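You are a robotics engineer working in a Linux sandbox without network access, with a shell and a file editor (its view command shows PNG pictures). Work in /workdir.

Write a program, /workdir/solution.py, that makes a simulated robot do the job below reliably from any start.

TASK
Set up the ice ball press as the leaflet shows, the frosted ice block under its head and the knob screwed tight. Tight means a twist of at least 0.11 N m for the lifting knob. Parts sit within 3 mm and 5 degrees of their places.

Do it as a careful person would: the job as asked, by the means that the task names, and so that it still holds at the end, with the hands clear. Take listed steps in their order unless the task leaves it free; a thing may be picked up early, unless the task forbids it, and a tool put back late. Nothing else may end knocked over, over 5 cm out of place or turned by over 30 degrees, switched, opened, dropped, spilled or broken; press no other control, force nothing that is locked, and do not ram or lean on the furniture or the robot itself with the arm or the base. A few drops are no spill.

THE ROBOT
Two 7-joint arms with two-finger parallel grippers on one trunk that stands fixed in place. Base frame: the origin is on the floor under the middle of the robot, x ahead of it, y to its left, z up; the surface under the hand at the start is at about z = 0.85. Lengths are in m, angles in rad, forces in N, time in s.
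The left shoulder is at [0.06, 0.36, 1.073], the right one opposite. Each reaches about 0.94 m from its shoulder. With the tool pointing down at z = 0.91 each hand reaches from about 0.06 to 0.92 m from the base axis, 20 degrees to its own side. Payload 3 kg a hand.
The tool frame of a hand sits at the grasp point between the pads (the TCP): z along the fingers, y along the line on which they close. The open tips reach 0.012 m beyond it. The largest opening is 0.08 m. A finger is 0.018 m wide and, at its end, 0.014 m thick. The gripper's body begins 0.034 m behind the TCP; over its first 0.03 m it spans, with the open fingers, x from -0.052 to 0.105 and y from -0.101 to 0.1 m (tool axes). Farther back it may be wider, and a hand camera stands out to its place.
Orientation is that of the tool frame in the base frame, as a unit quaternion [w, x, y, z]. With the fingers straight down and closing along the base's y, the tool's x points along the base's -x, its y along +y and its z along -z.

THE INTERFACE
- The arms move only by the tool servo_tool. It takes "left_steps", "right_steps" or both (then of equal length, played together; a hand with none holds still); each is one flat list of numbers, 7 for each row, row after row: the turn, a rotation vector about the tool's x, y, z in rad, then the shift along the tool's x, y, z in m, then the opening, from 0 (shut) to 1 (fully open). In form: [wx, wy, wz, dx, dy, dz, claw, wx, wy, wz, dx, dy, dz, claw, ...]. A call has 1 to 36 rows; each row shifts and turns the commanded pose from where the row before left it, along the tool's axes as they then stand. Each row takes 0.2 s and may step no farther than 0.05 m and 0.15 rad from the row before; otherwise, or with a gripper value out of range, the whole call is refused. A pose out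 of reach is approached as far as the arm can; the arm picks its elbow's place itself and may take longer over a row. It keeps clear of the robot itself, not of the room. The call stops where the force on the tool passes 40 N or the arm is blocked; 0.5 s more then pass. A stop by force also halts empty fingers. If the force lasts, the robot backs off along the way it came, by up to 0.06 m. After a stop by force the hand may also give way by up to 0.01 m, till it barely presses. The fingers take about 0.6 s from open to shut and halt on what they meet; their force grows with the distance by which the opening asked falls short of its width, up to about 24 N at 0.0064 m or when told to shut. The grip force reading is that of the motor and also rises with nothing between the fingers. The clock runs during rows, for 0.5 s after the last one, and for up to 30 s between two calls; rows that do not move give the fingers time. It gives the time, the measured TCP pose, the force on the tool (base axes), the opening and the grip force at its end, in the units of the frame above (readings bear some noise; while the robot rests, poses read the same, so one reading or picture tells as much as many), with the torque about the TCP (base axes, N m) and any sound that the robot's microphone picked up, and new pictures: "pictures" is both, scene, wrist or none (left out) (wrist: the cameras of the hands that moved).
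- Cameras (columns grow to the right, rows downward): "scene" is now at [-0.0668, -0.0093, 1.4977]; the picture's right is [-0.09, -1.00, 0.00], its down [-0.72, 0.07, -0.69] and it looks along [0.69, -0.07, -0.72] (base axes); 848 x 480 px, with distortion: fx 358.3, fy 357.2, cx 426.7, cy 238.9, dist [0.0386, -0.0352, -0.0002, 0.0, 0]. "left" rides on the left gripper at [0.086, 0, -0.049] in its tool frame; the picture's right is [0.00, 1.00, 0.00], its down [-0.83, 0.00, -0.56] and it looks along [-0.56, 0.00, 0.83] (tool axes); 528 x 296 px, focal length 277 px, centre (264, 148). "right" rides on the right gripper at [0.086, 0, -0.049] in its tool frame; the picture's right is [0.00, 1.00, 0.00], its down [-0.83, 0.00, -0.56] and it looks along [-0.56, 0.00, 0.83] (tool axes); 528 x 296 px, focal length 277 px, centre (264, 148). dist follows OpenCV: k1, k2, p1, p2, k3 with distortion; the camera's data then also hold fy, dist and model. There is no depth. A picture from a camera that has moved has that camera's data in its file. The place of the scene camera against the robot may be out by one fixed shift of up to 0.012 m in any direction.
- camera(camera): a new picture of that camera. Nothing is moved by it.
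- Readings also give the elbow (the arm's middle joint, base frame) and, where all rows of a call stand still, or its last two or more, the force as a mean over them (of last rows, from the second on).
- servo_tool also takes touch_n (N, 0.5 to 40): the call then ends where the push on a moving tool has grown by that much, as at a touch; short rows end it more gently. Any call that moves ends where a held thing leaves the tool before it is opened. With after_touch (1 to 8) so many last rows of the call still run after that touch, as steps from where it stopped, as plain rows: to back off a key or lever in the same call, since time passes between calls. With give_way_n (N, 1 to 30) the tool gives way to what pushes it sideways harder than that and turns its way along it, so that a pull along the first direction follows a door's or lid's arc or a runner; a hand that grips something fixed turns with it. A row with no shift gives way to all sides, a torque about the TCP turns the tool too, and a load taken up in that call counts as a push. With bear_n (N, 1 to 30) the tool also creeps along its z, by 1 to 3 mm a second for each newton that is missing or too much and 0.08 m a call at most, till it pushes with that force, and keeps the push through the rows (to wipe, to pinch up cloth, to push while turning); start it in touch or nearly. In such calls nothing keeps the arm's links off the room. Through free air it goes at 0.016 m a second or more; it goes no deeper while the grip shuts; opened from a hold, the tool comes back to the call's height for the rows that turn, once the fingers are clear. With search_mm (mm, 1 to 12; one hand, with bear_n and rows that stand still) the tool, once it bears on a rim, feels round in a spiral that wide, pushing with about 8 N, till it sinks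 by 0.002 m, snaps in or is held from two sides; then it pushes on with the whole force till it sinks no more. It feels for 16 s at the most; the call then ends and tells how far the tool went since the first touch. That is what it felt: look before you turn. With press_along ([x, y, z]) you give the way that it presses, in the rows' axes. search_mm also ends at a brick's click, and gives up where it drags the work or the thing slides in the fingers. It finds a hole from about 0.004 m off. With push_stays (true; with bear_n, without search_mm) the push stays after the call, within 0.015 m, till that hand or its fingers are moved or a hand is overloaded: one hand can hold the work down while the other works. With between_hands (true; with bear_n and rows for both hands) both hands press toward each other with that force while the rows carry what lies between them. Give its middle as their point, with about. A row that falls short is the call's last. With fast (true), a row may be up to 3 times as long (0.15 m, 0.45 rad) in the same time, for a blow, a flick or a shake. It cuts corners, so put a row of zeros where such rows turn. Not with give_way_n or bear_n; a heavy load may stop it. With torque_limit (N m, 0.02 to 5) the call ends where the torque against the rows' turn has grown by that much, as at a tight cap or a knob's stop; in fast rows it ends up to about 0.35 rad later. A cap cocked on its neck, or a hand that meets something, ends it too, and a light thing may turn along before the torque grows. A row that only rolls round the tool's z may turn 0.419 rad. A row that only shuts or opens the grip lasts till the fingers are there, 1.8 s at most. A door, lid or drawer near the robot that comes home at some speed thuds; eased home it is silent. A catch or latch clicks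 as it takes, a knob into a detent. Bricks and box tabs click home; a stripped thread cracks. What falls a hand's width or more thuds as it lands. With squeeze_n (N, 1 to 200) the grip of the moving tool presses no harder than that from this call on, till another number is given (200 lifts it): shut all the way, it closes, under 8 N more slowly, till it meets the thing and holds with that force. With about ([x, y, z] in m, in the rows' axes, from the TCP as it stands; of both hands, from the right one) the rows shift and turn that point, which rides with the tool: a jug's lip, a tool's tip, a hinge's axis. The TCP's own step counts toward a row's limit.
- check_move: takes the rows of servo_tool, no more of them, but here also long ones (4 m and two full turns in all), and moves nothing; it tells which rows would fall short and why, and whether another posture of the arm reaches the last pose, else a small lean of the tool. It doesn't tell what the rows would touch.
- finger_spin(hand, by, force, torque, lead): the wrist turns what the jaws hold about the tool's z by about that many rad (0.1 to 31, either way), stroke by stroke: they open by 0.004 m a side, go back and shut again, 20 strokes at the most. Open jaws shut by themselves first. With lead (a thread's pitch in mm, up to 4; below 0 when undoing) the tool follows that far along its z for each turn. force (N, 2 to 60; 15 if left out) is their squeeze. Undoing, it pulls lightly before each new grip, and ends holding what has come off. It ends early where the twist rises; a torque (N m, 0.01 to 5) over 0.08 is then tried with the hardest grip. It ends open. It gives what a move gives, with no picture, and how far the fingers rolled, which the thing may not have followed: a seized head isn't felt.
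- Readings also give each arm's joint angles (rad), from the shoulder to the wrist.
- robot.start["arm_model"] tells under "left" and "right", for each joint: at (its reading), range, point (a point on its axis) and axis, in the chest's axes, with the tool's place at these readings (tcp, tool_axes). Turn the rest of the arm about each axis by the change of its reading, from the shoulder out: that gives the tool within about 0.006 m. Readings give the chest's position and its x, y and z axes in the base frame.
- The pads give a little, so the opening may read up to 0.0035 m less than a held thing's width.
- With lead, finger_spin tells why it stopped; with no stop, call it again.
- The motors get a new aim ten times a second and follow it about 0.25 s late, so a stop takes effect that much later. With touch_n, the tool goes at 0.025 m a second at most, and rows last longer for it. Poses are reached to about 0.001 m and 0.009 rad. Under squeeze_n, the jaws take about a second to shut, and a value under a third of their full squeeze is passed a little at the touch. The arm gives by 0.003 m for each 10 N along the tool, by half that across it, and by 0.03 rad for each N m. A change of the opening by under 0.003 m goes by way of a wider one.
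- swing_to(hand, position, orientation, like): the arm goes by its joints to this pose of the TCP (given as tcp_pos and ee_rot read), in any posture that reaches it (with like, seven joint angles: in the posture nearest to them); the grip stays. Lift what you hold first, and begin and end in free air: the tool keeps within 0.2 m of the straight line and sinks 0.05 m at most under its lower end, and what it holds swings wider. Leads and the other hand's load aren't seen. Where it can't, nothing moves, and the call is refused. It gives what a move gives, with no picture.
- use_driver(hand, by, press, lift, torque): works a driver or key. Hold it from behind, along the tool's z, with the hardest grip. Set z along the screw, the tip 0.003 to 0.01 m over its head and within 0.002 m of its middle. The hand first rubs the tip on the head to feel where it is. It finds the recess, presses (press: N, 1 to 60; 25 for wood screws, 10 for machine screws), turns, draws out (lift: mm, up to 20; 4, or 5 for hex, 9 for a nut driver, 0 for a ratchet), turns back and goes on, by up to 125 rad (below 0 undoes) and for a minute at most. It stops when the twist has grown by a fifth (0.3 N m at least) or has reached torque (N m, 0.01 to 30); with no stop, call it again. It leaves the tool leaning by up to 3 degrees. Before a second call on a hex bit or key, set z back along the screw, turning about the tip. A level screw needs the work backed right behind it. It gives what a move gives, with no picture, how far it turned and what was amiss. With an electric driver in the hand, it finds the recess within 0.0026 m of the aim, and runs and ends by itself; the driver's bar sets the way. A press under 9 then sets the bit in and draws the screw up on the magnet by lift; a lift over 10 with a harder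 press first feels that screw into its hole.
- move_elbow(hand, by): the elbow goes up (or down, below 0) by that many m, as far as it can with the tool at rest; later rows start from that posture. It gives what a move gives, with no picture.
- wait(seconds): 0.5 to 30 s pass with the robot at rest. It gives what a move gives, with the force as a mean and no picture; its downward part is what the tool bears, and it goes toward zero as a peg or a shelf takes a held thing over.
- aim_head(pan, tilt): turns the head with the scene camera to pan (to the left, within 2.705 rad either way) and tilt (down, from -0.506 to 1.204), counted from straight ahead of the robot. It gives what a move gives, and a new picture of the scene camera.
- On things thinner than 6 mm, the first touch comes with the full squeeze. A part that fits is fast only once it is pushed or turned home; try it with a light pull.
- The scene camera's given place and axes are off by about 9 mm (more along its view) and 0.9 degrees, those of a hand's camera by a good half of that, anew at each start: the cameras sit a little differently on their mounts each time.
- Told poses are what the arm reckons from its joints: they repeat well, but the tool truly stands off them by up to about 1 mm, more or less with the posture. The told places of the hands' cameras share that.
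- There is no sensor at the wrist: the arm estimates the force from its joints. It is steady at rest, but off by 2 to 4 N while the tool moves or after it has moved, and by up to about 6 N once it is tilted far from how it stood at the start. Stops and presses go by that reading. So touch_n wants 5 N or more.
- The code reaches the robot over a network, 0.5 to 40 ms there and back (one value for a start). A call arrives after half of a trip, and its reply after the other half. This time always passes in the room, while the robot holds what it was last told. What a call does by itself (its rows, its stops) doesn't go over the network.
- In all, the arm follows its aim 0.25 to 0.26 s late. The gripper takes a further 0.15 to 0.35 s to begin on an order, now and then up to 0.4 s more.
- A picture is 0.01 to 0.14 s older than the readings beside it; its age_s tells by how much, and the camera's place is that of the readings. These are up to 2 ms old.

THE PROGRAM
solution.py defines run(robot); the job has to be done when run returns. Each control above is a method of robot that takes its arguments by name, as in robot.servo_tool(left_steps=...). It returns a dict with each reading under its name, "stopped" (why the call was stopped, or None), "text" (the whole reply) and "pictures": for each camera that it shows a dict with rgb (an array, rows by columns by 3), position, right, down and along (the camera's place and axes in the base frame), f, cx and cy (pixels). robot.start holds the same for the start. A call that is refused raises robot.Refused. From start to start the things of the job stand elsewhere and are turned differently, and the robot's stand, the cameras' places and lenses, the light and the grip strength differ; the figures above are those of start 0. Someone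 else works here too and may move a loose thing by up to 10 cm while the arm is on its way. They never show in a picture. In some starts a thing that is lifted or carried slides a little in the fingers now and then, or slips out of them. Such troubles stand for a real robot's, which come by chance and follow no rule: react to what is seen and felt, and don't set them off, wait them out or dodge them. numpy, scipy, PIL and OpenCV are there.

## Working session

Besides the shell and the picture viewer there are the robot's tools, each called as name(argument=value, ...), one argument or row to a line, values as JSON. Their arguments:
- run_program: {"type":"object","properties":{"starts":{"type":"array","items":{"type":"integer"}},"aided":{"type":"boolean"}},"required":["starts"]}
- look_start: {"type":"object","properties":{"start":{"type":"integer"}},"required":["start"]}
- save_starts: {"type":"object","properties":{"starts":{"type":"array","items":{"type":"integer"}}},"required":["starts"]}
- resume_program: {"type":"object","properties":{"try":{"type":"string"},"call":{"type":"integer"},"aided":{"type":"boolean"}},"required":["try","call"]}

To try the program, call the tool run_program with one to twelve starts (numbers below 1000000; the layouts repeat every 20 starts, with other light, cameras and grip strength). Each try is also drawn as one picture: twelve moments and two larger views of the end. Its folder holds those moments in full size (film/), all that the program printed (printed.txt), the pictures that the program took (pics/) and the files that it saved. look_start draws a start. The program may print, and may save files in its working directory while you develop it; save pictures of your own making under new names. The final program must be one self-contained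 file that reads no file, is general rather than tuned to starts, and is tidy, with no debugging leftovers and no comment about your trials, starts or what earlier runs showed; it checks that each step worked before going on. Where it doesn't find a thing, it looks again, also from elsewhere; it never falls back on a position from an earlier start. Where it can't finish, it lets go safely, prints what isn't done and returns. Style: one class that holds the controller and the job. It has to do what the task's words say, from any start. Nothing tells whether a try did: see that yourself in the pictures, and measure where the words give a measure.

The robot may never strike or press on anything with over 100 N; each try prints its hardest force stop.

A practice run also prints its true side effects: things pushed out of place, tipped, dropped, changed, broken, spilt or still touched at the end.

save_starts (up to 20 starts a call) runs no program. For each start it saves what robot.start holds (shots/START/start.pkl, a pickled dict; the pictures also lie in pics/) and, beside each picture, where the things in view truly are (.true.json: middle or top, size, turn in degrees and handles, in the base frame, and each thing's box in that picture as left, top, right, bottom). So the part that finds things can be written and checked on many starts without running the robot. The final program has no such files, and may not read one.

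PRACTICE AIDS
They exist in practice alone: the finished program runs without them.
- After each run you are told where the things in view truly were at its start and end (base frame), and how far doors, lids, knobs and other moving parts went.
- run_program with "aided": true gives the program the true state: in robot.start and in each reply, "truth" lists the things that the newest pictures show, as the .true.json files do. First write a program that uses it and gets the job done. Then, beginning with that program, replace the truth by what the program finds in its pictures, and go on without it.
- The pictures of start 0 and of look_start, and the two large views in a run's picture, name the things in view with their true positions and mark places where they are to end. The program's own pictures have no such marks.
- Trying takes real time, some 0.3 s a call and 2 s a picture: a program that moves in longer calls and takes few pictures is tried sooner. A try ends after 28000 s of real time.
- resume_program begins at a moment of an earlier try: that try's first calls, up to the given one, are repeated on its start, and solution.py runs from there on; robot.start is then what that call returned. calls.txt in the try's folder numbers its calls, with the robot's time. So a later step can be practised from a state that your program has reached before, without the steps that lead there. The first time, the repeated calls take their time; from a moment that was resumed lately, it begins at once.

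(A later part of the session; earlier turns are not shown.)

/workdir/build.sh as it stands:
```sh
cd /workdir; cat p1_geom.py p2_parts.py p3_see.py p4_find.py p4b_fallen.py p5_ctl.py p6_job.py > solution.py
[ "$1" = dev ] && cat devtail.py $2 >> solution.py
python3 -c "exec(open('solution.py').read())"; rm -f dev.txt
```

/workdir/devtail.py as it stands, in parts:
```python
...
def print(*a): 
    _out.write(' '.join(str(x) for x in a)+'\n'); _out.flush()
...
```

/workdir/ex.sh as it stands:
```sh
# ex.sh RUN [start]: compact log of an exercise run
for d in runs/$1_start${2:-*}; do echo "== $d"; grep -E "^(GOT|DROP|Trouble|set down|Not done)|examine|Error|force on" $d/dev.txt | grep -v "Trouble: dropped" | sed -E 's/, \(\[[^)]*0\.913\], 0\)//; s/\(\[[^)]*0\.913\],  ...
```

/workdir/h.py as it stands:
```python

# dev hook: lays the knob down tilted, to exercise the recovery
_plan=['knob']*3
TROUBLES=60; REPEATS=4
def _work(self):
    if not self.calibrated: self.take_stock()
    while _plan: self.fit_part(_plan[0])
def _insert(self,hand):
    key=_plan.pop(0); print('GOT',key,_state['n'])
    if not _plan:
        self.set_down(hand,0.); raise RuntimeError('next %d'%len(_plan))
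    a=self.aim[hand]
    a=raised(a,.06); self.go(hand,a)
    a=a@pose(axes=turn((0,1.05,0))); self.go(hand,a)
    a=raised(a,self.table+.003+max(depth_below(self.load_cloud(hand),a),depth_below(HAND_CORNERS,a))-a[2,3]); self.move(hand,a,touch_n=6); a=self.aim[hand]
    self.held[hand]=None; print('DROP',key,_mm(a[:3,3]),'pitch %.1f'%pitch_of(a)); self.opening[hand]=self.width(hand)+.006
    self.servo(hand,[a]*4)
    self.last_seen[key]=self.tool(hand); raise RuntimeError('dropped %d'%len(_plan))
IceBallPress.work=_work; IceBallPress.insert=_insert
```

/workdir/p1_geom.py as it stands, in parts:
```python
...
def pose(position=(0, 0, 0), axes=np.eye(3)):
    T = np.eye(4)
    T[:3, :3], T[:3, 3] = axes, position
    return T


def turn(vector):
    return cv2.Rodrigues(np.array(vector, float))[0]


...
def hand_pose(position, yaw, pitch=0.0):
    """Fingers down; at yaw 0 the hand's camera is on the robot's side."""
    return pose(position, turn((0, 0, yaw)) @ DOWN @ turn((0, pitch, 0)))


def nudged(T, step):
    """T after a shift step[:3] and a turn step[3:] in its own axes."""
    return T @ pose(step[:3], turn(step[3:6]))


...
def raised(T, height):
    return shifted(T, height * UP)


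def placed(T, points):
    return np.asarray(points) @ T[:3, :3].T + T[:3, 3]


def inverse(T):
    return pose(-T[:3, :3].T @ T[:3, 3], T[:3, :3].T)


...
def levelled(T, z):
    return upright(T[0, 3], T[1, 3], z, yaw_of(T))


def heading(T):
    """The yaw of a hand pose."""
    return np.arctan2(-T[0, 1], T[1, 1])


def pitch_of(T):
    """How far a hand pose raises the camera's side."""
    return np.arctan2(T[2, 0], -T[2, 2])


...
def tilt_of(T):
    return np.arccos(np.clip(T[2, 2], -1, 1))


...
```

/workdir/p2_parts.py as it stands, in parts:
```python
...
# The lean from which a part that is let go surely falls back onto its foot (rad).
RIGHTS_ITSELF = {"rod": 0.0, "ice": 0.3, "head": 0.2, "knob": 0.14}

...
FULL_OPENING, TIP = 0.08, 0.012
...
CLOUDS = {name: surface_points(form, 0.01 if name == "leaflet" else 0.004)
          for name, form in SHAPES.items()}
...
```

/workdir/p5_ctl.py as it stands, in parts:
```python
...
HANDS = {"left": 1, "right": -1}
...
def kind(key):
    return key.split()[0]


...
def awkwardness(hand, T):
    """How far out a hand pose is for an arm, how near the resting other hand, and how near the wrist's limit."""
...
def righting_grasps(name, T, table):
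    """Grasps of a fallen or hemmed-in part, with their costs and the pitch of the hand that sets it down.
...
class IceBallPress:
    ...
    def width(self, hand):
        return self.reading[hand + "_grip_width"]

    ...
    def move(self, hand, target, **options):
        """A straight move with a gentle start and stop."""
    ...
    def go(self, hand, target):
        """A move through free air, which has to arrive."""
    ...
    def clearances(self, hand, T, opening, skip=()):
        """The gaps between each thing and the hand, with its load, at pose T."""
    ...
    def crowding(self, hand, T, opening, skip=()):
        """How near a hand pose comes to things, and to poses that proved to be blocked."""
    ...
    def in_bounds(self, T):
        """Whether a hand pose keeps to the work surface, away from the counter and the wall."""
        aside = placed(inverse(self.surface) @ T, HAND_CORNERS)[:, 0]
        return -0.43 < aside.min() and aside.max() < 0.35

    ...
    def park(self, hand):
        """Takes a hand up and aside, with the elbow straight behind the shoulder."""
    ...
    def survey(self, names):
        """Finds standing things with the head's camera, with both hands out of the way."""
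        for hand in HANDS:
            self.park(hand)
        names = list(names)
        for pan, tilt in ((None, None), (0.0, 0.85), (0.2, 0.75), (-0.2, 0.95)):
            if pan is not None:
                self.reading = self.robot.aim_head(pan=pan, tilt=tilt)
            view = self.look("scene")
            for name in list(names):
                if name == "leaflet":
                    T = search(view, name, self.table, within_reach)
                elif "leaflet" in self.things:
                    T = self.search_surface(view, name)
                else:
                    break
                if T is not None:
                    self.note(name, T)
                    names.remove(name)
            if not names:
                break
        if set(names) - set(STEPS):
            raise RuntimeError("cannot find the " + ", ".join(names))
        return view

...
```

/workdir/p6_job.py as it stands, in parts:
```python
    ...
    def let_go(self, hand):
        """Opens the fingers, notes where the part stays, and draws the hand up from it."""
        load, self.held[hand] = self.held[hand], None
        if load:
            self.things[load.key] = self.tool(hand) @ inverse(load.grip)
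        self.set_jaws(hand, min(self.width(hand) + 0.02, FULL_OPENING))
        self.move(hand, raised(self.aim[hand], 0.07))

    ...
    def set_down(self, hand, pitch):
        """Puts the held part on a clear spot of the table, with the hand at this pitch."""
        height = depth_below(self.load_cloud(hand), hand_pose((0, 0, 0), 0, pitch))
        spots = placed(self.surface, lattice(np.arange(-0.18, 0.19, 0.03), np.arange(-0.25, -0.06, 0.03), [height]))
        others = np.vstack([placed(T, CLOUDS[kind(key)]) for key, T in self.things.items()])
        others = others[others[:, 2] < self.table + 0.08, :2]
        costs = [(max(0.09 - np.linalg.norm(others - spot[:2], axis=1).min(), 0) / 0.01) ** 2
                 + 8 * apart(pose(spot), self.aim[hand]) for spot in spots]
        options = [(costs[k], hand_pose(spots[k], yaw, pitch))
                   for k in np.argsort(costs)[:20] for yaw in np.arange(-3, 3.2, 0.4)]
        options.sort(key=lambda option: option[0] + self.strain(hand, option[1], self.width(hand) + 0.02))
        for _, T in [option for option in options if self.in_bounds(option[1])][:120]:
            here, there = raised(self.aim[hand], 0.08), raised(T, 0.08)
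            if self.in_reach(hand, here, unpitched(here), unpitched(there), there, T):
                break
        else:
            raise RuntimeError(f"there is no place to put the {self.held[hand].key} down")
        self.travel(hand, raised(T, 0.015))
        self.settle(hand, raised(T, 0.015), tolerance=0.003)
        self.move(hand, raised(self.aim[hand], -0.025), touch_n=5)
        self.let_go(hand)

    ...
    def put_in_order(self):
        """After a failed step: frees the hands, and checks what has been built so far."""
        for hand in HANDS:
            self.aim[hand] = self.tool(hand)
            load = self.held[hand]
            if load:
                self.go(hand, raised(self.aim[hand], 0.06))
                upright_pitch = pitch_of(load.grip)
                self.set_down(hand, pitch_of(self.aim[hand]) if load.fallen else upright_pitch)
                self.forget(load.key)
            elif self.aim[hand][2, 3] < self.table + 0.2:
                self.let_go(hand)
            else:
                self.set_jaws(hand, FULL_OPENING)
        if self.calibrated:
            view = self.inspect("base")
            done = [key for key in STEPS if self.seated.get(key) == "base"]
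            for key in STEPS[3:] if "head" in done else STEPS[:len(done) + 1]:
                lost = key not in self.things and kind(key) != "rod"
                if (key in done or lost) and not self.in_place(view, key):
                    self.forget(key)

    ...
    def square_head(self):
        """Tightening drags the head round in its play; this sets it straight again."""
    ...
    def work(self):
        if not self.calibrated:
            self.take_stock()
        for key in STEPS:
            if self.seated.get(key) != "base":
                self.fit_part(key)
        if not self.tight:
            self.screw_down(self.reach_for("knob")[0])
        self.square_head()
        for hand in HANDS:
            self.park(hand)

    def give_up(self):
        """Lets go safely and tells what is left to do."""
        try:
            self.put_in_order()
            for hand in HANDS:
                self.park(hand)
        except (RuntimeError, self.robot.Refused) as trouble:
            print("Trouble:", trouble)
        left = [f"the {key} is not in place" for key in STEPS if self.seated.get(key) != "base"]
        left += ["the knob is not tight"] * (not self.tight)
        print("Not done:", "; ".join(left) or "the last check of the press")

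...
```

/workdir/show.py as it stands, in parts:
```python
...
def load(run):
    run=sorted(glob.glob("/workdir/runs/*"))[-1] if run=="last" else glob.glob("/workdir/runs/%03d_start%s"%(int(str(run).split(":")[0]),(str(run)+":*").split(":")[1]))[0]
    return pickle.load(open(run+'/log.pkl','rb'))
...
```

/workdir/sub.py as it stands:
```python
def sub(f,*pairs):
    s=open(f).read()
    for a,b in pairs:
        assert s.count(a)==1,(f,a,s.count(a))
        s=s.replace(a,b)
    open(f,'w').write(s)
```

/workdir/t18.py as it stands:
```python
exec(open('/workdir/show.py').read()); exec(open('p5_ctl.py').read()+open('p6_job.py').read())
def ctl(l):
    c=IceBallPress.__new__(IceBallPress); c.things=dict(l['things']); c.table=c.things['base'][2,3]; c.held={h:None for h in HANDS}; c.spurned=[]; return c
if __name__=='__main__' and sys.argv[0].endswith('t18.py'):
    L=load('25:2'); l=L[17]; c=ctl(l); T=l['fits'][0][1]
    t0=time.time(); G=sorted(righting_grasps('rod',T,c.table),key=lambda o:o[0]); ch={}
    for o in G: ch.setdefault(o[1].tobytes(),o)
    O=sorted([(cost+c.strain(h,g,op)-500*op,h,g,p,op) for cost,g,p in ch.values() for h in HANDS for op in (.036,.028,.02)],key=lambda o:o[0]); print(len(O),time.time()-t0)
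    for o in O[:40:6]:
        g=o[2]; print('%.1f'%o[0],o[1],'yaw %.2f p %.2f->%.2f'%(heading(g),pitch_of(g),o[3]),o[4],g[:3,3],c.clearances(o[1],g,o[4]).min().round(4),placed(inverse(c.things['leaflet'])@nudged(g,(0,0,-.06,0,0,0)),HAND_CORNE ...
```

run_program(
  starts=[58,61,65],
  aided=true,
)

```text
start 58: the program ran to its end; ended at 101 s after 76 calls; force stops 0; side effects: press knob is still touched; picture: runs/041_start58/film.png
truly, at the start (base frame, m): ice press base middle [0.467, -0.072, 0.878], turned -170.0 degrees; guide rod middle [0.582, 0.103, 0.913], turned -97.0 degrees; guide rod middle [0.642, 0.096, 0.913], turned -97.0 degrees; frosted ice block middle [0.479, 0.05, 0.872], turned -153.0 degrees; press head middle [0.515, -0.23, 0.876], turned 117.0 degrees; lifting knob middle [0.609, -0.073, 0.865], turned -88.0 degrees; mug middle [0.448, -0.5, 0.957], turned -120.0 degrees; kettle lid middle [0.709, -0.565, 1.125], turned to -0.0 degrees (shut 0.0, open 82.0); rod holder middle [0.612, 0.1, 0.865], turned -97.0 degrees; kettle middle [0.708, -0.593, 1.024], turned -90.0 degrees; kettle switch middle [0.611, -0.617, 0.948], turned to 0.0 degrees (shut 0.0, open 14.0); leaflet middle [0.801, -0.06, 0.983], turned -90.0 degrees; kettle base middle [0.708, -0.562, 0.921], turned -90.0 degrees
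truly, at the end (base frame, m): ice press base middle [0.467, -0.072, 0.878], turned -170.0 degrees; guide rod middle [0.582, 0.103, 0.913], turned -97.0 degrees; guide rod middle [0.642, 0.096, 0.913], turned -97.0 degrees; frosted ice block middle [0.479, 0.05, 0.872], turned -153.0 degrees; press head middle [0.515, -0.23, 0.876], turned 117.0 degrees; lifting knob middle [0.591, -0.059, 1.032], turned -91.0 degrees; leaflet middle [0.801, -0.06, 0.983], turned -90.0 degrees; rod holder middle [0.612, 0.1, 0.865], turned -97.0 degrees; mug middle [0.448, -0.5, 0.957], turned -120.0 degrees
truly, parts that move: kettle lid turns from 0 (shut) to 82 (open) degrees: -0 at the start, -0 to -0 on the way, -0 at the end; kettle switch turns from 0 (shut) to 14 (open) degrees: 0 at the start, 0 to 0 on the way, 0 at the end

start 61: the program ran to its end; ended at 966 s after 675 calls; force stops 0; side effects: none; picture: runs/041_start61/film.png
truly, at the start (base frame, m): ice press base middle [0.602, 0.11, 0.878], turned 1.0 degrees; guide rod middle [0.527, 0.243, 0.913], turned -86.0 degrees; guide rod middle [0.587, 0.247, 0.913], turned -86.0 degrees; frosted ice block middle [0.62, -0.052, 0.872], turned 125.0 degrees; press head middle [0.616, -0.181, 0.876], turned -31.0 degrees; lifting knob middle [0.503, -0.03, 0.865], turned 33.0 degrees; leaflet middle [0.849, 0.03, 0.983], turned -90.0 degrees; rod holder middle [0.557, 0.245, 0.865], turned -86.0 degrees; kettle lid middle [0.759, -0.465, 1.125], turned to -0.0 degrees (shut 0.0, open 82.0); mug middle [0.498, -0.4, 0.957], turned -120.0 degrees; kettle middle [0.758, -0.493, 1.024], turned -90.0 degrees; kettle base middle [0.758, -0.462, 0.921], turned -90.0 degrees; kettle switch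 middle [0.662, -0.517, 0.948], turned to 0.0 degrees (shut 0.0, open 14.0)
truly, at the end (base frame, m): ice press base middle [0.602, 0.11, 0.878], turned 1.0 degrees; guide rod middle [0.527, 0.243, 0.913], turned -86.0 degrees; guide rod middle [0.587, 0.247, 0.913], turned -86.0 degrees; frosted ice block middle [0.62, -0.052, 0.872], turned 125.0 degrees; press head middle [0.616, -0.181, 0.876], turned -31.0 degrees; lifting knob middle [0.503, -0.091, 0.865], turned -63.0 degrees; rod holder middle [0.557, 0.245, 0.865], turned -86.0 degrees; leaflet middle [0.849, 0.03, 0.983], turned -90.0 degrees; mug middle [0.498, -0.4, 0.957], turned -120.0 degrees
truly, parts that move: kettle lid turns from 0 (shut) to 82 (open) degrees: -0 at the start, -0 to -0 on the way, -0 at the end; kettle switch turns from 0 (shut) to 14 (open) degrees: 0 at the start, 0 to 0 on the way, 0 at the end; under counter fridge door turns from 0 (shut) to 112 (open) degrees: 0 at the start, 0 to 0 on the way, 0 at the end

start 65: the program ran to its end; ended at 1645 s after 1105 calls; force stops 0; side effects: none; picture: runs/041_start65/film.png
truly, at the start (base frame, m): ice press base middle [0.464, 0.013, 0.878], turned 90.0 degrees; guide rod middle [0.482, 0.162, 0.913], turned -59.0 degrees; guide rod middle [0.533, 0.193, 0.913], turned -59.0 degrees; frosted ice block middle [0.606, -0.077, 0.872], turned -178.0 degrees; press head middle [0.559, -0.199, 0.876], turned -122.0 degrees; lifting knob middle [0.45, -0.196, 0.865], turned 138.0 degrees; rod holder middle [0.507, 0.177, 0.865], turned -59.0 degrees; kettle lid middle [0.709, -0.515, 1.125], turned to -0.0 degrees (shut 0.0, open 82.0); mug middle [0.448, -0.45, 0.957], turned -120.0 degrees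; leaflet middle [0.778, 0.016, 0.983], turned -83.0 degrees; kettle middle [0.708, -0.543, 1.024], turned -90.0 degrees; kettle base middle [0.708, -0.512, 0.921], turned -90.0 degrees; kettle switch middle [0.612, -0.567, 0.948], turned to 0.0 degrees (shut 0.0, open 14.0)
truly, at the end (base frame, m): ice press base middle [0.464, 0.013, 0.878], turned 90.0 degrees; guide rod middle [0.482, 0.162, 0.913], turned -59.0 degrees; guide rod middle [0.533, 0.193, 0.913], turned -59.0 degrees; frosted ice block middle [0.606, -0.077, 0.872], turned -178.0 degrees; press head middle [0.559, -0.199, 0.876], turned -122.0 degrees; lifting knob middle [0.451, -0.143, 0.868], turned -56.0 degrees; mug middle [0.448, -0.45, 0.957], turned -120.0 degrees; rod holder middle [0.507, 0.177, 0.865], turned -59.0 degrees
truly, parts that move: kettle lid turns from 0 (shut) to 82 (open) degrees: -0 at the start, -0 to -0 on the way, -0 at the end; kettle switch turns from 0 (shut) to 14 (open) degrees: 0 at the start, 0 to 0 on the way, 0 at the end; under counter fridge door turns from 0 (shut) to 112 (open) degrees: 0 at the start, 0 to 0 on the way, 0 at the end
```

```bash
cd /workdir; sh ex.sh 041 | head -90; cat runs/041_start58/printed.txt; tail -12 runs/041_start58/dev.txt | cut -c1-250
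```

```text
== runs/041_start58
GOT knob 65
Trouble: the left hand did not get through (None)
Trouble: the left hand did not get through (None)
Trouble: the left hand did not get through (None)
Trouble: the left hand did not get through (None)
Trouble: the left hand did not get through (None)
Not done: the rod 1 is not in place; the rod 2 is not in place; the ice is not in place; the head is not in place; the knob is not
== runs/041_start61
GOT knob 57
DROP knob [501, -29, 879] pitch 1.0
#19  [506, -26, 871] -> err [0, -0, -1] -10.5 tilt 91.6/95 T [([0.506, -0.025, 0.868], 95)]
set down left pitch -0.22 yaw -0.20 [503, -30, 937]
#24  [500, -30, 871] -> err [-0, 0, -0] -10.7 tilt 91.7/95 T [([0.501, -0.031, 0.868], 95)]
set down right pitch -0.32 yaw 0.19 [502, -30, 937]
#29  [501, -30, 871] -> err [0, -0, -1] -10.7 tilt 91.0/95 T [([0.501, -0.031, 0.868], 95)]
set down left pitch 0.90 yaw -2.20 [503, -29, 942]
GOT knob 234
DROP knob [505, -27, 889] pitch 1.0
#38  [543, -14, 871] -> err [0, 0, 0] 14.5 tilt 179.6/180 T [([0.545, -0.016, 0.865], 180)]
set down right pitch 0.98 yaw 2.20 [501, -89, 947]
#43  [508, -85, 871] -> err [-0, -0, -0] 0.4 tilt 93.7/95 T [([0.505, -0.087, 0.868], 95)]
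set down right pitch 0.65 yaw 2.20 [503, -89, 937]
#48  [506, -87, 871] -> err [0, 0, -0] 0.6 tilt 93.4/95 T [([0.502, -0.09, 0.868], 95)]
set down right pitch 0.65 yaw 2.20 [502, -90, 937]
#53  [500, -91, 871] -> err [0, -0, 0] 0.2 tilt 93.1/95 T [([0.501, -0.09, 0.868], 95)]
set down right pitch 0.64 yaw 2.20 [503, -91, 938]
#58  [499, -94, 871] -> err [-0, -0, 0] 0.9 tilt 93.1/95 T [([0.501, -0.092, 0.868], 95)]
set down right pitch 0.64 yaw 2.21 [502, -90, 938]
Trouble: the knob does not stay standing
#64  [501, -92, 871] -> err [0, -0, 0] 0.6 tilt 93.2/95 T [([0.502, -0.09, 0.868], 95)]
set down right pitch 0.64 yaw 2.20 [503, -90, 938]
#69  [502, -91, 871] -> err [0, -0, -0] 0.2 tilt 92.3/95 T [([0.503, -0.09, 0.868], 95)]
set down right pitch 0.63 yaw -0.20 [502, -91, 938]
#74  [500, -90, 871] -> err [0, -0, -0] 0.8 tilt 94.5/95 T [([0.503, -0.091, 0.868], 95)]
set down right pitch -0.47 yaw 0.20 [504, -90, 945]
GOT knob 660
set down right pitch 0.00 yaw 0.20 [503, -91, 945]
Trouble: next 0
== runs/041_start65
GOT knob 70
DROP knob [450, -196, 888] pitch 1.0
#21  [485, -164, 872] -> err [0, 0, 0] 14.2 tilt 178.7/180 T [([0.488, -0.171, 0.865], 180)]
set down right pitch 0.99 yaw -3.00 [449, -143, 946]
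#26  [452, -138, 872] -> err [0, 0, -1] -4.9 tilt 94.1/95 T [([0.45, -0.143, 0.868], 95)]
set down left pitch 0.76 yaw -2.61 [445, -144, 936]
#31  [450, -139, 872] -> err [1, 0, -1] -4.8 tilt 93.6/95 T [([0.448, -0.145, 0.868], 95)]
set down left pitch 0.75 yaw -2.59 [449, -144, 936]
#36  [451, -132, 872] -> err [0, 0, -1] -8.6 tilt 93.3/95 T [([0.45, -0.138, 0.868], 95)]
set down left pitch 0.75 yaw -2.60 [448, -144, 936]
#41  [454, -139, 872] -> err [0, 0, -1] -6.3 tilt 93.5/95 T [([0.453, -0.145, 0.868], 95)]
set down left pitch 0.75 yaw -2.60 [448, -144, 936]
Trouble: the knob does not stay standing
#47  [452, -143, 872] -> err [1, 0, -0] -4.8 tilt 93.4/95 T [([0.452, -0.146, 0.868], 95)]
set down left pitch 0.75 yaw -2.60 [447, -144, 937]
#52  [451, -136, 872] -> err [1, 0, -0] -5.2 tilt 93.4/95 T [([0.449, -0.141, 0.868], 95)]
set down left pitch 0.75 yaw -2.60 [448, -143, 936]
#57  [453, -137, 872] -> err [0, 0, -0] -5.4 tilt 93.8/95 T [([0.451, -0.143, 0.868], 95)]
set down left pitch 0.75 yaw -2.60 [448, -144, 937]
#62  [455, -141, 872] -> err [0, 0, -0] -3.0 tilt 93.6/95 T [([0.454, -0.147, 0.868], 95)]
set down left pitch 0.75 yaw -2.60 [447, -144, 936]
#67  [451, -143, 872] -> err [1, 0, -1] -2.8 tilt 92.6/95 T [([0.451, -0.145, 0.868], 95)]
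set down left pitch 0.74 yaw -2.59 [449, -143, 936]
Trouble: the knob does not stay standing
#73  [452, -136, 872] -> err [0, 0, -1] -3.3 tilt 93.5/95 T [([0.451, -0.142, 0.868], 95)]
set down left pitch 0.75 yaw -2.60 [448, -144, 936]
#78  [454, -140, 872] -> err [1, 0, -1] -2.2 tilt 93.5/95 T [([0.452, -0.146, 0.868], 95)]
set down left pitch 0.75 yaw -2.61 [449, -144, 937]
#83  [452, -135, 872] -> err [0, -0, -1] -2.7 tilt 93.3/95 T [([0.45, -0.141, 0.868], 95)]
set down left pitch 0.76 yaw -2.60 [448, -144, 937]
#88  [453, -138, 872] -> err [0, -0, -0] -2.7 tilt 93.0/95 T [([0.451, -0.143, 0.868], 95)]
set down left pitch 0.74 yaw -2.60 [448, -144, 937]
#93  [452, -137, 872] -> err [0, 0, -0] -2.8 tilt 92.6/95 T [([0.451, -0.143, 0.868], 95)]
set down left pitch 0.74 yaw -2.60 [448, -144, 937]
Trouble: the knob does not stay standing
#99  [451, -140, 872] -> err [1, -0, -1] -2.6 tilt 92.5/95 T [([0.451, -0.143, 0.868], 95)]
set down left pitch 0.73 yaw -2.60 [449, -144, 937]
#104  [453, -138, 872] -> err [0, 0, -1] -3.4 tilt 93.7/95 T [([0.451, -0.144, 0.868], 95)]
set down left pitch 0.75 yaw -2.60 [448, -144, 936]
#109  [452, -138, 872] -> err [0, -0, -1] -2.7 tilt 93.2/95 T [([0.451, -0.143, 0.868], 95)]
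set down left pitch 0.75 yaw -2.60 [448, -143, 936]
#114  [452, -137, 872] -> err [0, -0, -1] -3.0 tilt 93.3/95 T [([0.451, -0.142, 0.868], 95)]
set down left pitch 0.75 yaw -2.60 [447, -144, 937]
#119  [452, -137, 872] -> err [0, 0, -1] -2.9 tilt 93.1/95 T [([0.45, -0.143, 0.868], 95)]
set down left pitch 0.75 yaw -2.60 [448, -144, 936]
Trouble: the knob does not stay standing
Not done: the rod 1 is not in place; the rod 2 is not in place; the ice is not in place; the head is not in place; the knob is not
#10 r sight base True 0.99 err [1.2, -0.3, -0.6] 0.3 tilt 0.5/0
calibrated right [1.6, 1.9, -0.8] table 850.2 err [-0.5, 0.5, 0.2] 0.7 tilt 0.0/0
#11 r sight leaflet True 1.00 err [-0.0, 3.6, 0.2] 1.2 tilt 0.0/0
  [46 swing_to t=64.8] ['[-0.1 -0.8  0.1  2.5  0.1  1.4 -0. ]->[ 0.  -0.8  0.   2.5  0.   1.4  0.1]']
#12 l sight knob True 0.96 err [-0.1, 0.1, 0.2] 12.7 tilt 0.0/0
GOT knob 65
Trouble: the left hand did not get through (None)
Trouble: the left hand did not get through (None)
Trouble: the left hand did not get through (None)
Trouble: the left hand did not get through (None)
Trouble: the left hand did not get through (None)
Not done: the rod 1 is not in place; the rod 2 is not in place; the ice is not in place; the head is not in place; the knob is not in place; the knob is not tight
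```

```bash
cd /workdir && cat > t31.py <<'E'
exec(open('/workdir/t18.py').read())
L=load('41:65')
T=L[26]['fits'][-1][1]; c=ctl(L[26]); print(np.degrees(tilt_of(T)),T[:3,2])
for r in (0.14,0.25,0.3):
    RIGHTS_ITSELF['knob']=r
    G=sorted(righting_grasps('knob',T,c.table),key=lambda o:o[0]); print(r,len(G),sum(g[0]<40 for g in G))
    for cost,g,p in G[:5]: print('   %.2f yaw %.2f pitch %.2f -> %.2f'%(cost,heading(g),pitch_of(g),p),(g[:3,3]*1000).round(1),[round(awkwardness(h,g),1) for h in HANDS])
print('--- generic, clear spot')
for name,tilts in (('knob',(1.13,1.57,1.66,np.pi)),('ice',(np.pi/2,))):
  for tilt in tilts:
    T=pose((.5,0,0),turn((tilt,0,0))); T=raised(T,.85-placed(T,CLOUDS[name])[:,2].min())
    G=sorted(righting_grasps(name,T,.85),key=lambda o:o[0])
    best={}
    for cost,g,p in G: best.setdefault(round(heading(g),2),(round(cost,1),round(pitch_of(g),2),round(p,2)))
    print(name,round(tilt,2),{float(k):tuple(map(float,v)) for k,v in best.items()})
for side in ((np.pi/2,0,0),(0,np.pi/2,0),(np.pi-.2,0,0),(0,np.pi-.22,0)):
    T=pose((.5,0,0),turn(side)); T=raised(T,.85-placed(T,CLOUDS['head'])[:,2].min())
    G=sorted(righting_grasps('head',T,.85),key=lambda o:o[0]); best={}
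    for cost,g,p in G: best.setdefault(round(heading(g),2),(round(cost,1),round(pitch_of(g),2),round(p,2)))
    print('head',np.round(side,2),{float(k):tuple(map(float,v)) for k,v in best.items()})
E
python3 t31.py
```

```text
94.08191416366039 [ 0.988   0.1373 -0.0712]
0.14 127 5
   5.47 yaw -3.00 pitch -0.55 -> 0.95 [ 459.3 -141.3  877.8] [np.float64(3.1), np.float64(3.1)]
   6.67 yaw -3.00 pitch -0.55 -> 0.95 [ 463.3 -140.7  877.8] [np.float64(3.1), np.float64(3.1)]
   7.05 yaw -3.00 pitch -0.55 -> 0.95 [ 455.4 -141.8  877.8] [np.float64(3.1), np.float64(3.1)]
   9.39 yaw -3.00 pitch -0.45 -> 1.05 [ 463.3 -140.7  866.8] [np.float64(3.1), np.float64(3.1)]
   11.12 yaw 0.14 pitch 0.95 -> -0.55 [ 463.3 -140.7  870.5] [np.float64(1.3), np.float64(0.9)]
0.25 116 14
   3.60 yaw -3.00 pitch -0.55 -> 0.84 [ 455.4 -141.8  877.8] [np.float64(3.1), np.float64(3.1)]
   4.36 yaw -3.00 pitch -0.55 -> 0.84 [ 459.3 -141.3  877.8] [np.float64(3.1), np.float64(3.1)]
   4.97 yaw -3.00 pitch -0.55 -> 0.84 [ 451.4 -142.4  877.8] [np.float64(3.1), np.float64(3.1)]
   5.06 yaw -3.00 pitch -0.45 -> 0.94 [ 459.3 -141.3  866.8] [np.float64(3.1), np.float64(3.1)]
   5.37 yaw -3.00 pitch -0.55 -> 0.97 [ 463.3 -140.7  877.8] [np.float64(3.1), np.float64(3.1)]
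0.3 112 20
   3.60 yaw -3.00 pitch -0.55 -> 0.79 [ 455.4 -141.8  877.8] [np.float64(3.1), np.float64(3.1)]
   3.64 yaw -3.00 pitch -0.55 -> 0.94 [ 459.3 -141.3  877.8] [np.float64(3.1), np.float64(3.1)]
   4.21 yaw -3.00 pitch -0.45 -> 0.89 [ 459.3 -141.3  866.8] [np.float64(3.1), np.float64(3.1)]
   4.36 yaw -3.00 pitch -0.55 -> 0.79 [ 451.4 -142.4  877.8] [np.float64(3.1), np.float64(3.1)]
   4.45 yaw -3.00 pitch -0.45 -> 0.89 [ 455.4 -141.8  866.8] [np.float64(3.1), np.float64(3.1)]
--- generic, clear spot
knob 1.13 {1.57: (0.2, -0.35, 0.78), -1.57: (1.1, 0.75, -0.38)}
knob 1.57 {1.57: (3.4, -0.45, 0.82), -1.57: (3.7, 1.05, -0.37)}
knob 1.66 {1.57: (4.4, -0.45, 0.91), -1.57: (4.7, 1.05, -0.46)}
knob 3.14 {-0.0: (3.5, -0.45, 0.82), -3.14: (3.5, -0.45, 0.82)}
ice 1.57 {-1.57: (3.2, -0.45, 0.97), 1.57: (3.2, -0.45, 0.97)}
head [1.57 0.   0.  ] {-0.0: (1.3, -0.15, 1.42), -3.14: (1.3, -0.15, 1.42)}
head [0.   1.57 0.  ] {3.14: (2.3, -0.55, 1.02), -0.0: (3.7, 0.95, -0.52)}
head [2.94 0.   0.  ] {-0.0: (1.3, -0.15, 1.42), -3.14: (1.3, -0.15, 1.42)}
head [0.   2.92 0.  ] {3.14: (0.0, -0.15, 1.2), -0.0: (0.8, -0.55, 1.24)}
```

```bash
cd /workdir && cat > t32.py <<'E'
exec(open('/workdir/t18.py').read())
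def opts(run,i,key='knob',n=5):
    L=load(run); T=L[i]['fits'][-1][1]; c=ctl(L[i]); c.blocked=[]; c.surface=levelled(c.things['leaflet'],c.table); name=kind(key)
    O=[]
    for cost,grasp,pitch in righting_grasps(name,T,c.table):
        extent = np.ptp(placed(inverse(grasp) @ T, CLOUDS[name])[:, 1])
        for opening in np.unique(np.minimum(extent + np.array([0.026, 0.018, 0.01]), FULL_OPENING)):
            cr=c.crowding("left", grasp, opening, (key,))
            O+=[(cost+cr-500*opening+awkwardness(h,grasp),cost,cr,awkwardness(h,grasp),h,grasp,pitch,opening) for h in HANDS]
    O.sort(key=lambda o:o[0]); print(run,i,len(O),{k:(v[:2,3]*1000).round().tolist() for k,v in c.things.items() if 'rod' not in k},(T[:3,3]*1000).round(),T[:3,2].round(2))
    seen=set()
    for k,o in enumerate(O):
        t=(o[4],round(heading(o[5]),1),o[1]>=40)
        if t in seen: continue
        seen.add(t); back=nudged(o[5],(0,0,-.06,0,0,0))
        print('  #%d tot %.1f cost %.1f crowd %.1f awk %.1f'%(k,*o[:4]),o[4],'yaw %.2f p %.2f->%.2f'%(heading(o[5]),pitch_of(o[5]),o[6]),'gap %.3f'%c.clearances(o[4],o[5],o[7],(key,)).min(),c.in_bounds(back))
if __name__=='__main__':
  for r in (0.14,0.3):
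    RIGHTS_ITSELF['knob']=r; print(r)
    opts('41:65',31); opts('41:61',48); opts('41:61',19)
E
python3 t32.py; sed -n '/#26/,/#32/p' runs/041_start65/dev.txt | cut -c1-210
```

```text
0.14
41:65 31 768 {'leaflet': [682.0, 5.0], 'base': [464.0, 12.0], 'holder': [514.0, 184.0], 'ice': [614.0, -82.0], 'head': [560.0, -206.0]} [ 436. -153.  868.] [ 0.85  0.52 -0.06]
  #0 tot 14.8 cost 41.4 crowd 0.8 awk 2.6 left yaw -2.60 p 0.55->0.75 gap 0.017 True
  #11 tot 17.8 cost 40.8 crowd 6.0 awk 0.9 right yaw 0.54 p -0.15->-0.35 gap 0.010 True
  #17 tot 18.5 cost 40.0 crowd 6.8 awk 1.6 left yaw 0.54 p -0.15->-0.35 gap 0.010 True
  #46 tot 21.4 cost 41.4 crowd 0.8 awk 9.2 right yaw -2.60 p 0.55->0.75 gap 0.017 True
  #456 tot 137.4 cost 6.6 crowd 158.2 awk 2.6 left yaw -2.60 p -0.55->0.94 gap -0.002 True
  #459 tot 144.0 cost 6.6 crowd 158.2 awk 9.2 right yaw -2.60 p -0.55->0.94 gap -0.002 True
  #738 tot 293.6 cost 10.5 crowd 312.1 awk 0.9 right yaw 0.54 p 0.95->-0.54 gap -0.023 True
  #742 tot 294.1 cost 10.5 crowd 312.1 awk 1.5 left yaw 0.54 p 0.95->-0.54 gap -0.023 True
41:61 48 774 {'leaflet': [752.0, 31.0], 'base': [602.0, 111.0], 'holder': [556.0, 247.0], 'ice': [622.0, -54.0], 'head': [620.0, -185.0]} [493. -78. 869.] [ 0.59 -0.8  -0.06]
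  #0 tot 12.2 cost 40.4 crowd 0.0 awk 1.9 right yaw 2.21 p 0.45->0.65 gap 0.020 True
  #14 tot 15.1 cost 40.8 crowd 3.1 awk 1.4 left yaw -0.94 p -0.15->-0.35 gap 0.013 True
  #21 tot 15.8 cost 40.8 crowd 3.1 awk 2.0 right yaw -0.94 p -0.15->-0.35 gap 0.013 True
  #192 tot 27.3 cost 40.4 crowd 0.0 awk 17.0 left yaw 2.21 p 0.45->0.65 gap 0.020 True
  #602 tot 197.3 cost 8.9 crowd 216.6 awk 1.9 right yaw 2.21 p -0.45->1.04 gap -0.016 True
  #627 tot 203.2 cost 10.3 crowd 221.6 awk 1.4 left yaw -0.94 p 0.95->-0.54 gap -0.011 False
  #629 tot 203.4 cost 10.3 crowd 221.6 awk 1.7 right yaw -0.94 p 0.95->-0.54 gap -0.011 False
  #662 tot 212.3 cost 8.9 crowd 216.6 awk 16.9 left yaw 2.21 p -0.45->1.04 gap -0.016 True
41:61 19 792 {'leaflet': [753.0, 31.0], 'base': [602.0, 111.0], 'holder': [556.0, 247.0], 'ice': [622.0, -54.0], 'head': [620.0, -185.0]} [492. -20. 867.] [ 0.92 -0.38 -0.03]
  #0 tot 13.3 cost 40.0 crowd 2.3 awk 1.2 left yaw -0.39 p -0.05->-0.22 gap 0.014 True
  #4 tot 13.4 cost 40.0 crowd 2.3 awk 1.2 right yaw -0.39 p -0.05->-0.22 gap 0.014 True
  #40 tot 14.8 cost 40.0 crowd 2.3 awk 2.6 right yaw 2.75 p 0.15->0.32 gap 0.014 True
  #55 tot 15.7 cost 40.0 crowd 2.3 awk 3.5 left yaw 2.75 p 0.15->0.32 gap 0.014 True
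  #566 tot 149.5 cost 8.5 crowd 169.9 awk 1.2 left yaw -0.39 p 0.95->-0.51 gap -0.010 True
  #567 tot 149.5 cost 8.5 crowd 169.9 awk 1.2 right yaw -0.39 p 0.95->-0.51 gap -0.010 True
  #664 tot 170.7 cost 8.0 crowd 190.2 awk 2.6 right yaw 2.75 p -0.45->1.01 gap -0.018 True
  #669 tot 171.6 cost 8.0 crowd 190.2 awk 3.5 left yaw 2.75 p -0.45->1.01 gap -0.018 True
0.3
41:65 31 672 {'leaflet': [682.0, 5.0], 'base': [464.0, 12.0], 'holder': [514.0, 184.0], 'ice': [614.0, -82.0], 'head': [560.0, -206.0]} [ 436. -153.  868.] [ 0.85  0.52 -0.06]
  #0 tot 16.7 cost 41.0 crowd 3.1 awk 2.6 left yaw -2.60 p 0.35->0.71 gap 0.013 True
  #25 tot 22.4 cost 42.9 crowd 8.6 awk 0.9 right yaw 0.54 p -0.05->-0.41 gap 0.009 True
  #32 tot 23.2 cost 42.9 crowd 8.6 awk 1.7 left yaw 0.54 p -0.05->-0.41 gap 0.009 True
  #35 tot 23.3 cost 41.0 crowd 3.1 awk 9.2 right yaw -2.60 p 0.35->0.71 gap 0.013 True
  #360 tot 129.9 cost 4.4 crowd 152.9 awk 2.6 left yaw -2.60 p -0.55->0.78 gap -0.001 True
  #366 tot 136.5 cost 4.4 crowd 152.9 awk 9.2 right yaw -2.60 p -0.55->0.78 gap -0.001 True
  #580 tot 235.2 cost 7.7 crowd 256.6 awk 0.9 right yaw 0.54 p 0.85->-0.48 gap -0.018 True
  #585 tot 235.9 cost 7.7 crowd 256.6 awk 1.6 left yaw 0.54 p 0.85->-0.48 gap -0.018 True
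41:61 48 672 {'leaflet': [752.0, 31.0], 'base': [602.0, 111.0], 'holder': [556.0, 247.0], 'ice': [622.0, -54.0], 'head': [620.0, -185.0]} [493. -78. 869.] [ 0.59 -0.8  -0.06]
  #0 tot 12.5 cost 40.2 crowd 0.4 awk 1.9 right yaw 2.21 p 0.35->0.71 gap 0.017 True
  #36 tot 19.8 cost 41.2 crowd 7.3 awk 1.4 left yaw -0.94 p -0.05->-0.41 gap 0.009 True
  #39 tot 20.3 cost 41.2 crowd 7.3 awk 1.9 right yaw -0.94 p -0.05->-0.41 gap 0.009 True
  #118 tot 27.6 cost 40.2 crowd 0.4 awk 17.0 left yaw 2.21 p 0.35->0.71 gap 0.017 True
  #419 tot 164.2 cost 6.1 crowd 186.8 awk 1.4 left yaw -0.94 p 0.85->-0.48 gap -0.007 False
  #422 tot 164.6 cost 6.1 crowd 186.8 awk 1.8 right yaw -0.94 p 0.85->-0.48 gap -0.007 False
  #427 tot 165.2 cost 10.0 crowd 183.4 awk 1.9 right yaw 2.21 p -0.25->1.08 gap -0.011 True
  #492 tot 180.2 cost 10.0 crowd 183.4 awk 16.9 left yaw 2.21 p -0.25->1.08 gap -0.011 True
41:61 19 690 {'leaflet': [753.0, 31.0], 'base': [602.0, 111.0], 'holder': [556.0, 247.0], 'ice': [622.0, -54.0], 'head': [620.0, -185.0]} [492. -20. 867.] [ 0.92 -0.38 -0.03]
  #0 tot 13.3 cost 40.0 crowd 2.3 awk 1.2 left yaw -0.39 p 0.05->-0.28 gap 0.014 True
  #2 tot 13.4 cost 40.0 crowd 2.3 awk 1.2 right yaw -0.39 p 0.05->-0.28 gap 0.014 True
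  #34 tot 14.8 cost 40.0 crowd 2.3 awk 2.6 right yaw 2.75 p 0.15->0.48 gap 0.014 True
  #42 tot 15.7 cost 40.0 crowd 2.3 awk 3.5 left yaw 2.75 p 0.15->0.48 gap 0.014 True
  #456 tot 123.1 cost 10.0 crowd 142.0 awk 1.2 left yaw -0.39 p 0.75->-0.55 gap -0.004 True
  #457 tot 123.1 cost 10.0 crowd 142.0 awk 1.2 right yaw -0.39 p 0.75->-0.55 gap -0.004 True
  #526 tot 156.2 cost 8.6 crowd 175.2 awk 2.6 right yaw 2.75 p -0.25->1.05 gap -0.014 True
  #535 tot 157.1 cost 8.6 crowd 175.2 awk 3.5 left yaw 2.75 p -0.25->1.05 gap -0.014 True
#26 examine knob guess [452.0, -138.1, 872.4] -> err [0.4, 0.5, -1.0] -4.9 tilt 94.1/95 truth [([0.45, -0.143, 0.868], 95)]
set down left pitch 0.76 yaw -2.61 [445.1, -144.9, 936.1] elbow [0.1612, 0.166, 1.316]
  [196 swing_to t=289.8] ['[ 0.1 -0.8 -0.1  2.5 -0.   1.4  0.1]->[ 0.1 -0.8 -0.   2.5 -0.   1.4  0.1]']
#27 r sight leaflet True 1.00 err [0.1, 1.3, 0.4] 0.0 tilt 0.0/0
#31 examine knob guess [450.4, -139.7, 872.4] -> err [1.1, 0.1, -1.0] -4.8 tilt 93.6/95 truth [([0.448, -0.145, 0.868], 95)]
set down left pitch 0.75 yaw -2.59 [449.6, -144.1, 936.7] elbow [0.1669, 0.1691, 1.315]
#32 r sight leaflet True 1.00 err [-0.0, 1.6, 0.4] 0.0 tilt 0.0/0
```

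```bash
cd /workdir && python3 - <<'E'
from sub import sub
sub('p2_parts.py',('"head": 0.2, "knob": 0.14}','"head": 0.2, "knob": 0.25}'))
sub('p6_job.py',
('''        """Puts the held part on a clear spot of the table, with the hand at this pitch."""
''','''        """Puts the held part on a clear spot of the table, with the hand at this pitch.

        A part that will still lie there is left with room for the grasp that stands it up.
        """
        def strain(T):
            top, opening = (T @ inverse(self.held[hand].grip))[:3, 2], self.width(hand) + 0.02
            next_grasp = hand_pose(T[:3, 3], np.arctan2(-top[1], -top[0]), -0.55)
            return self.strain(hand, T, opening) + (abs(top[2]) < 0.7 and self.crowding(hand, next_grasp, opening))

'''),
('''        options.sort(key=lambda option: option[0] + self.strain(hand, option[1], self.width(hand) + 0.02))
        for _, T in [option for option in options if self.in_bounds(option[1])][:120]:
            here, there = raised(self.aim[hand], 0.08), raised(T, 0.08)
''','''        options.sort(key=lambda option: option[0] + strain(option[1]))
        here = raised(self.aim[hand], np.clip(self.table + 0.16 - self.aim[hand][2, 3], 0, 0.08))
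        for _, T in [option for option in options if self.in_bounds(option[1])][:120]:
            there = raised(T, 0.08)
'''),
('''                self.go(hand, raised(self.aim[hand], 0.06))
                upright_pitch = pitch_of(load.grip)
                self.set_down(hand, pitch_of(self.aim[hand]) if load.fallen else upright_pitch)
''','''                self.move(hand, raised(self.aim[hand], 0.06))
                self.set_down(hand, pitch_of(self.aim[hand] if load.fallen else load.grip))
'''),
('''        try:
            self.put_in_order()
            for hand in HANDS:
                self.park(hand)
        except (RuntimeError, self.robot.Refused) as trouble:
            print("Trouble:", trouble)
''','''        for step in (self.put_in_order, self.withdraw):
            try:
                step()
            except (RuntimeError, self.robot.Refused) as trouble:
                print("Trouble:", trouble)
'''),
('''        self.square_head()
        for hand in HANDS:
            self.park(hand)

''','''        self.square_head()
        self.withdraw()

    def withdraw(self):
        """Takes both hands clear; a part that is still held is first lowered till it rests."""
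        for hand in HANDS:
            if self.held[hand]:
                self.move(hand, raised(self.aim[hand], self.table - self.aim[hand][2, 3]), touch_n=5)
                self.let_go(hand)
        for hand in HANDS:
            self.park(hand)

'''))
sub('p5_ctl.py',('''        for hand in HANDS:
            self.park(hand)
        names = list(names)''','''        self.withdraw()
        names = list(names)'''))
E
sh build.sh dev h.py; grep -n "survey(" p5_ctl.py p6_job.py; grep -n "inspect(" p5_ctl.py p6_job.py
```

```text
p5_ctl.py:373:    def survey(self, names):
p5_ctl.py:424:                self.survey([name])
p5_ctl.py:465:        view = self.survey(("leaflet", "base", "holder", "ice", "head", "knob"))
p5_ctl.py:417:    def inspect(self, name):
p5_ctl.py:487:            view = self.cover(self.inspect(support))
p6_job.py:171:            view = self.inspect("base")
p6_job.py:357:            view = self.inspect("base")
```

run_program(
  starts=[58,61,65],
  aided=true,
)

```text
start 58: the program ran to its end; ended at 201 s after 731 calls; force stops 0; side effects: none; picture: runs/042_start58/film.png
truly, at the start (base frame, m): ice press base middle [0.467, -0.072, 0.878], turned -170.0 degrees; guide rod middle [0.582, 0.103, 0.913], turned -97.0 degrees; guide rod middle [0.642, 0.096, 0.913], turned -97.0 degrees; frosted ice block middle [0.479, 0.05, 0.872], turned -153.0 degrees; press head middle [0.515, -0.23, 0.876], turned 117.0 degrees; lifting knob middle [0.609, -0.073, 0.865], turned -88.0 degrees; mug middle [0.448, -0.5, 0.957], turned -120.0 degrees; kettle lid middle [0.709, -0.565, 1.125], turned to -0.0 degrees (shut 0.0, open 82.0); rod holder middle [0.612, 0.1, 0.865], turned -97.0 degrees; kettle middle [0.708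, -0.593, 1.024], turned -90.0 degrees; kettle switch middle [0.611, -0.617, 0.948], turned to 0.0 degrees (shut 0.0, open 14.0); leaflet middle [0.801, -0.06, 0.983], turned -90.0 degrees; kettle base middle [0.708, -0.562, 0.921], turned -90.0 degrees
truly, at the end (base frame, m): ice press base middle [0.467, -0.072, 0.878], turned -170.0 degrees; guide rod middle [0.582, 0.103, 0.913], turned -97.0 degrees; guide rod middle [0.642, 0.096, 0.913], turned -97.0 degrees; frosted ice block middle [0.479, 0.05, 0.872], turned -153.0 degrees; press head middle [0.515, -0.23, 0.876], turned 117.0 degrees; lifting knob middle [0.62, -0.043, 0.865], turned -77.0 degrees; mug middle [0.448, -0.5, 0.957], turned -120.0 degrees
truly, parts that move: kettle lid turns from 0 (shut) to 82 (open) degrees: -0 at the start, -0 to -0 on the way, -0 at the end; kettle switch turns from 0 (shut) to 14 (open) degrees: 0 at the start, 0 to 0 on the way, 0 at the end

start 61: the program ran to its end; ended at 601 s after 382 calls; force stops 0; side effects: none; picture: runs/042_start61/film.png
truly, at the start (base frame, m): ice press base middle [0.602, 0.11, 0.878], turned 1.0 degrees; guide rod middle [0.527, 0.243, 0.913], turned -86.0 degrees; guide rod middle [0.587, 0.247, 0.913], turned -86.0 degrees; frosted ice block middle [0.62, -0.052, 0.872], turned 125.0 degrees; press head middle [0.616, -0.181, 0.876], turned -31.0 degrees; lifting knob middle [0.503, -0.03, 0.865], turned 33.0 degrees; leaflet middle [0.849, 0.03, 0.983], turned -90.0 degrees; rod holder middle [0.557, 0.245, 0.865], turned -86.0 degrees; kettle lid middle [0.759, -0.465, 1.125], turned to -0.0 degrees (shut 0.0, open 82.0); mug middle [0.498, -0.4, 0.957], turned -120.0 degrees; kettle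 middle [0.758, -0.493, 1.024], turned -90.0 degrees; kettle base middle [0.758, -0.462, 0.921], turned -90.0 degrees; kettle switch middle [0.662, -0.517, 0.948], turned to 0.0 degrees (shut 0.0, open 14.0)
truly, at the end (base frame, m): ice press base middle [0.602, 0.11, 0.878], turned 1.0 degrees; guide rod middle [0.527, 0.243, 0.913], turned -86.0 degrees; guide rod middle [0.587, 0.247, 0.913], turned -86.0 degrees; frosted ice block middle [0.621, -0.052, 0.872], turned 125.0 degrees; press head middle [0.616, -0.181, 0.876], turned -31.0 degrees; lifting knob middle [0.503, -0.03, 0.865], turned 88.0 degrees; rod holder middle [0.557, 0.245, 0.865], turned -86.0 degrees; leaflet middle [0.849, 0.03, 0.983], turned -90.0 degrees; mug middle [0.498, -0.4, 0.957], turned -120.0 degrees
truly, parts that move: kettle lid turns from 0 (shut) to 82 (open) degrees: -0 at the start, -0 to -0 on the way, -0 at the end; kettle switch turns from 0 (shut) to 14 (open) degrees: 0 at the start, 0 to 0 on the way, 0 at the end; under counter fridge door turns from 0 (shut) to 112 (open) degrees: 0 at the start, 0 to 0 on the way, 0 at the end

start 65: the program ran to its end; ended at 225 s after 138 calls; force stops 1, the hardest at 40 N; side effects: none; picture: runs/042_start65/film.png
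truly, at the start (base frame, m): ice press base middle [0.464, 0.013, 0.878], turned 90.0 degrees; guide rod middle [0.482, 0.162, 0.913], turned -59.0 degrees; guide rod middle [0.533, 0.193, 0.913], turned -59.0 degrees; frosted ice block middle [0.606, -0.077, 0.872], turned -178.0 degrees; press head middle [0.559, -0.199, 0.876], turned -122.0 degrees; lifting knob middle [0.45, -0.196, 0.865], turned 138.0 degrees; rod holder middle [0.507, 0.177, 0.865], turned -59.0 degrees; kettle lid middle [0.709, -0.515, 1.125], turned to -0.0 degrees (shut 0.0, open 82.0); mug middle [0.448, -0.45, 0.957], turned -120.0 degrees; leaflet middle [0.778, 0.016, 0.983], turned -83.0 degrees; kettle middle [0.708, -0.543, 1.024], turned -90.0 degrees; kettle base middle [0.708, -0.512, 0.921], turned -90.0 degrees; kettle switch middle [0.612, -0.567, 0.948], turned to 0.0 degrees (shut 0.0, open 14.0)
truly, at the end (base frame, m): ice press base middle [0.464, 0.013, 0.878], turned 90.0 degrees; guide rod middle [0.482, 0.162, 0.913], turned -59.0 degrees; guide rod middle [0.533, 0.193, 0.913], turned -59.0 degrees; frosted ice block middle [0.606, -0.077, 0.872], turned -178.0 degrees; press head middle [0.559, -0.199, 0.876], turned -122.0 degrees; lifting knob middle [0.368, -0.23, 0.861], turned -110.0 degrees; mug middle [0.448, -0.45, 0.957], turned -120.0 degrees; rod holder middle [0.507, 0.177, 0.865], turned -59.0 degrees
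truly, parts that move: kettle lid turns from 0 (shut) to 82 (open) degrees: -0 at the start, -0 to -0 on the way, -0 at the end; kettle switch turns from 0 (shut) to 14 (open) degrees: 0 at the start, 0 to 0 on the way, 0 at the end
```

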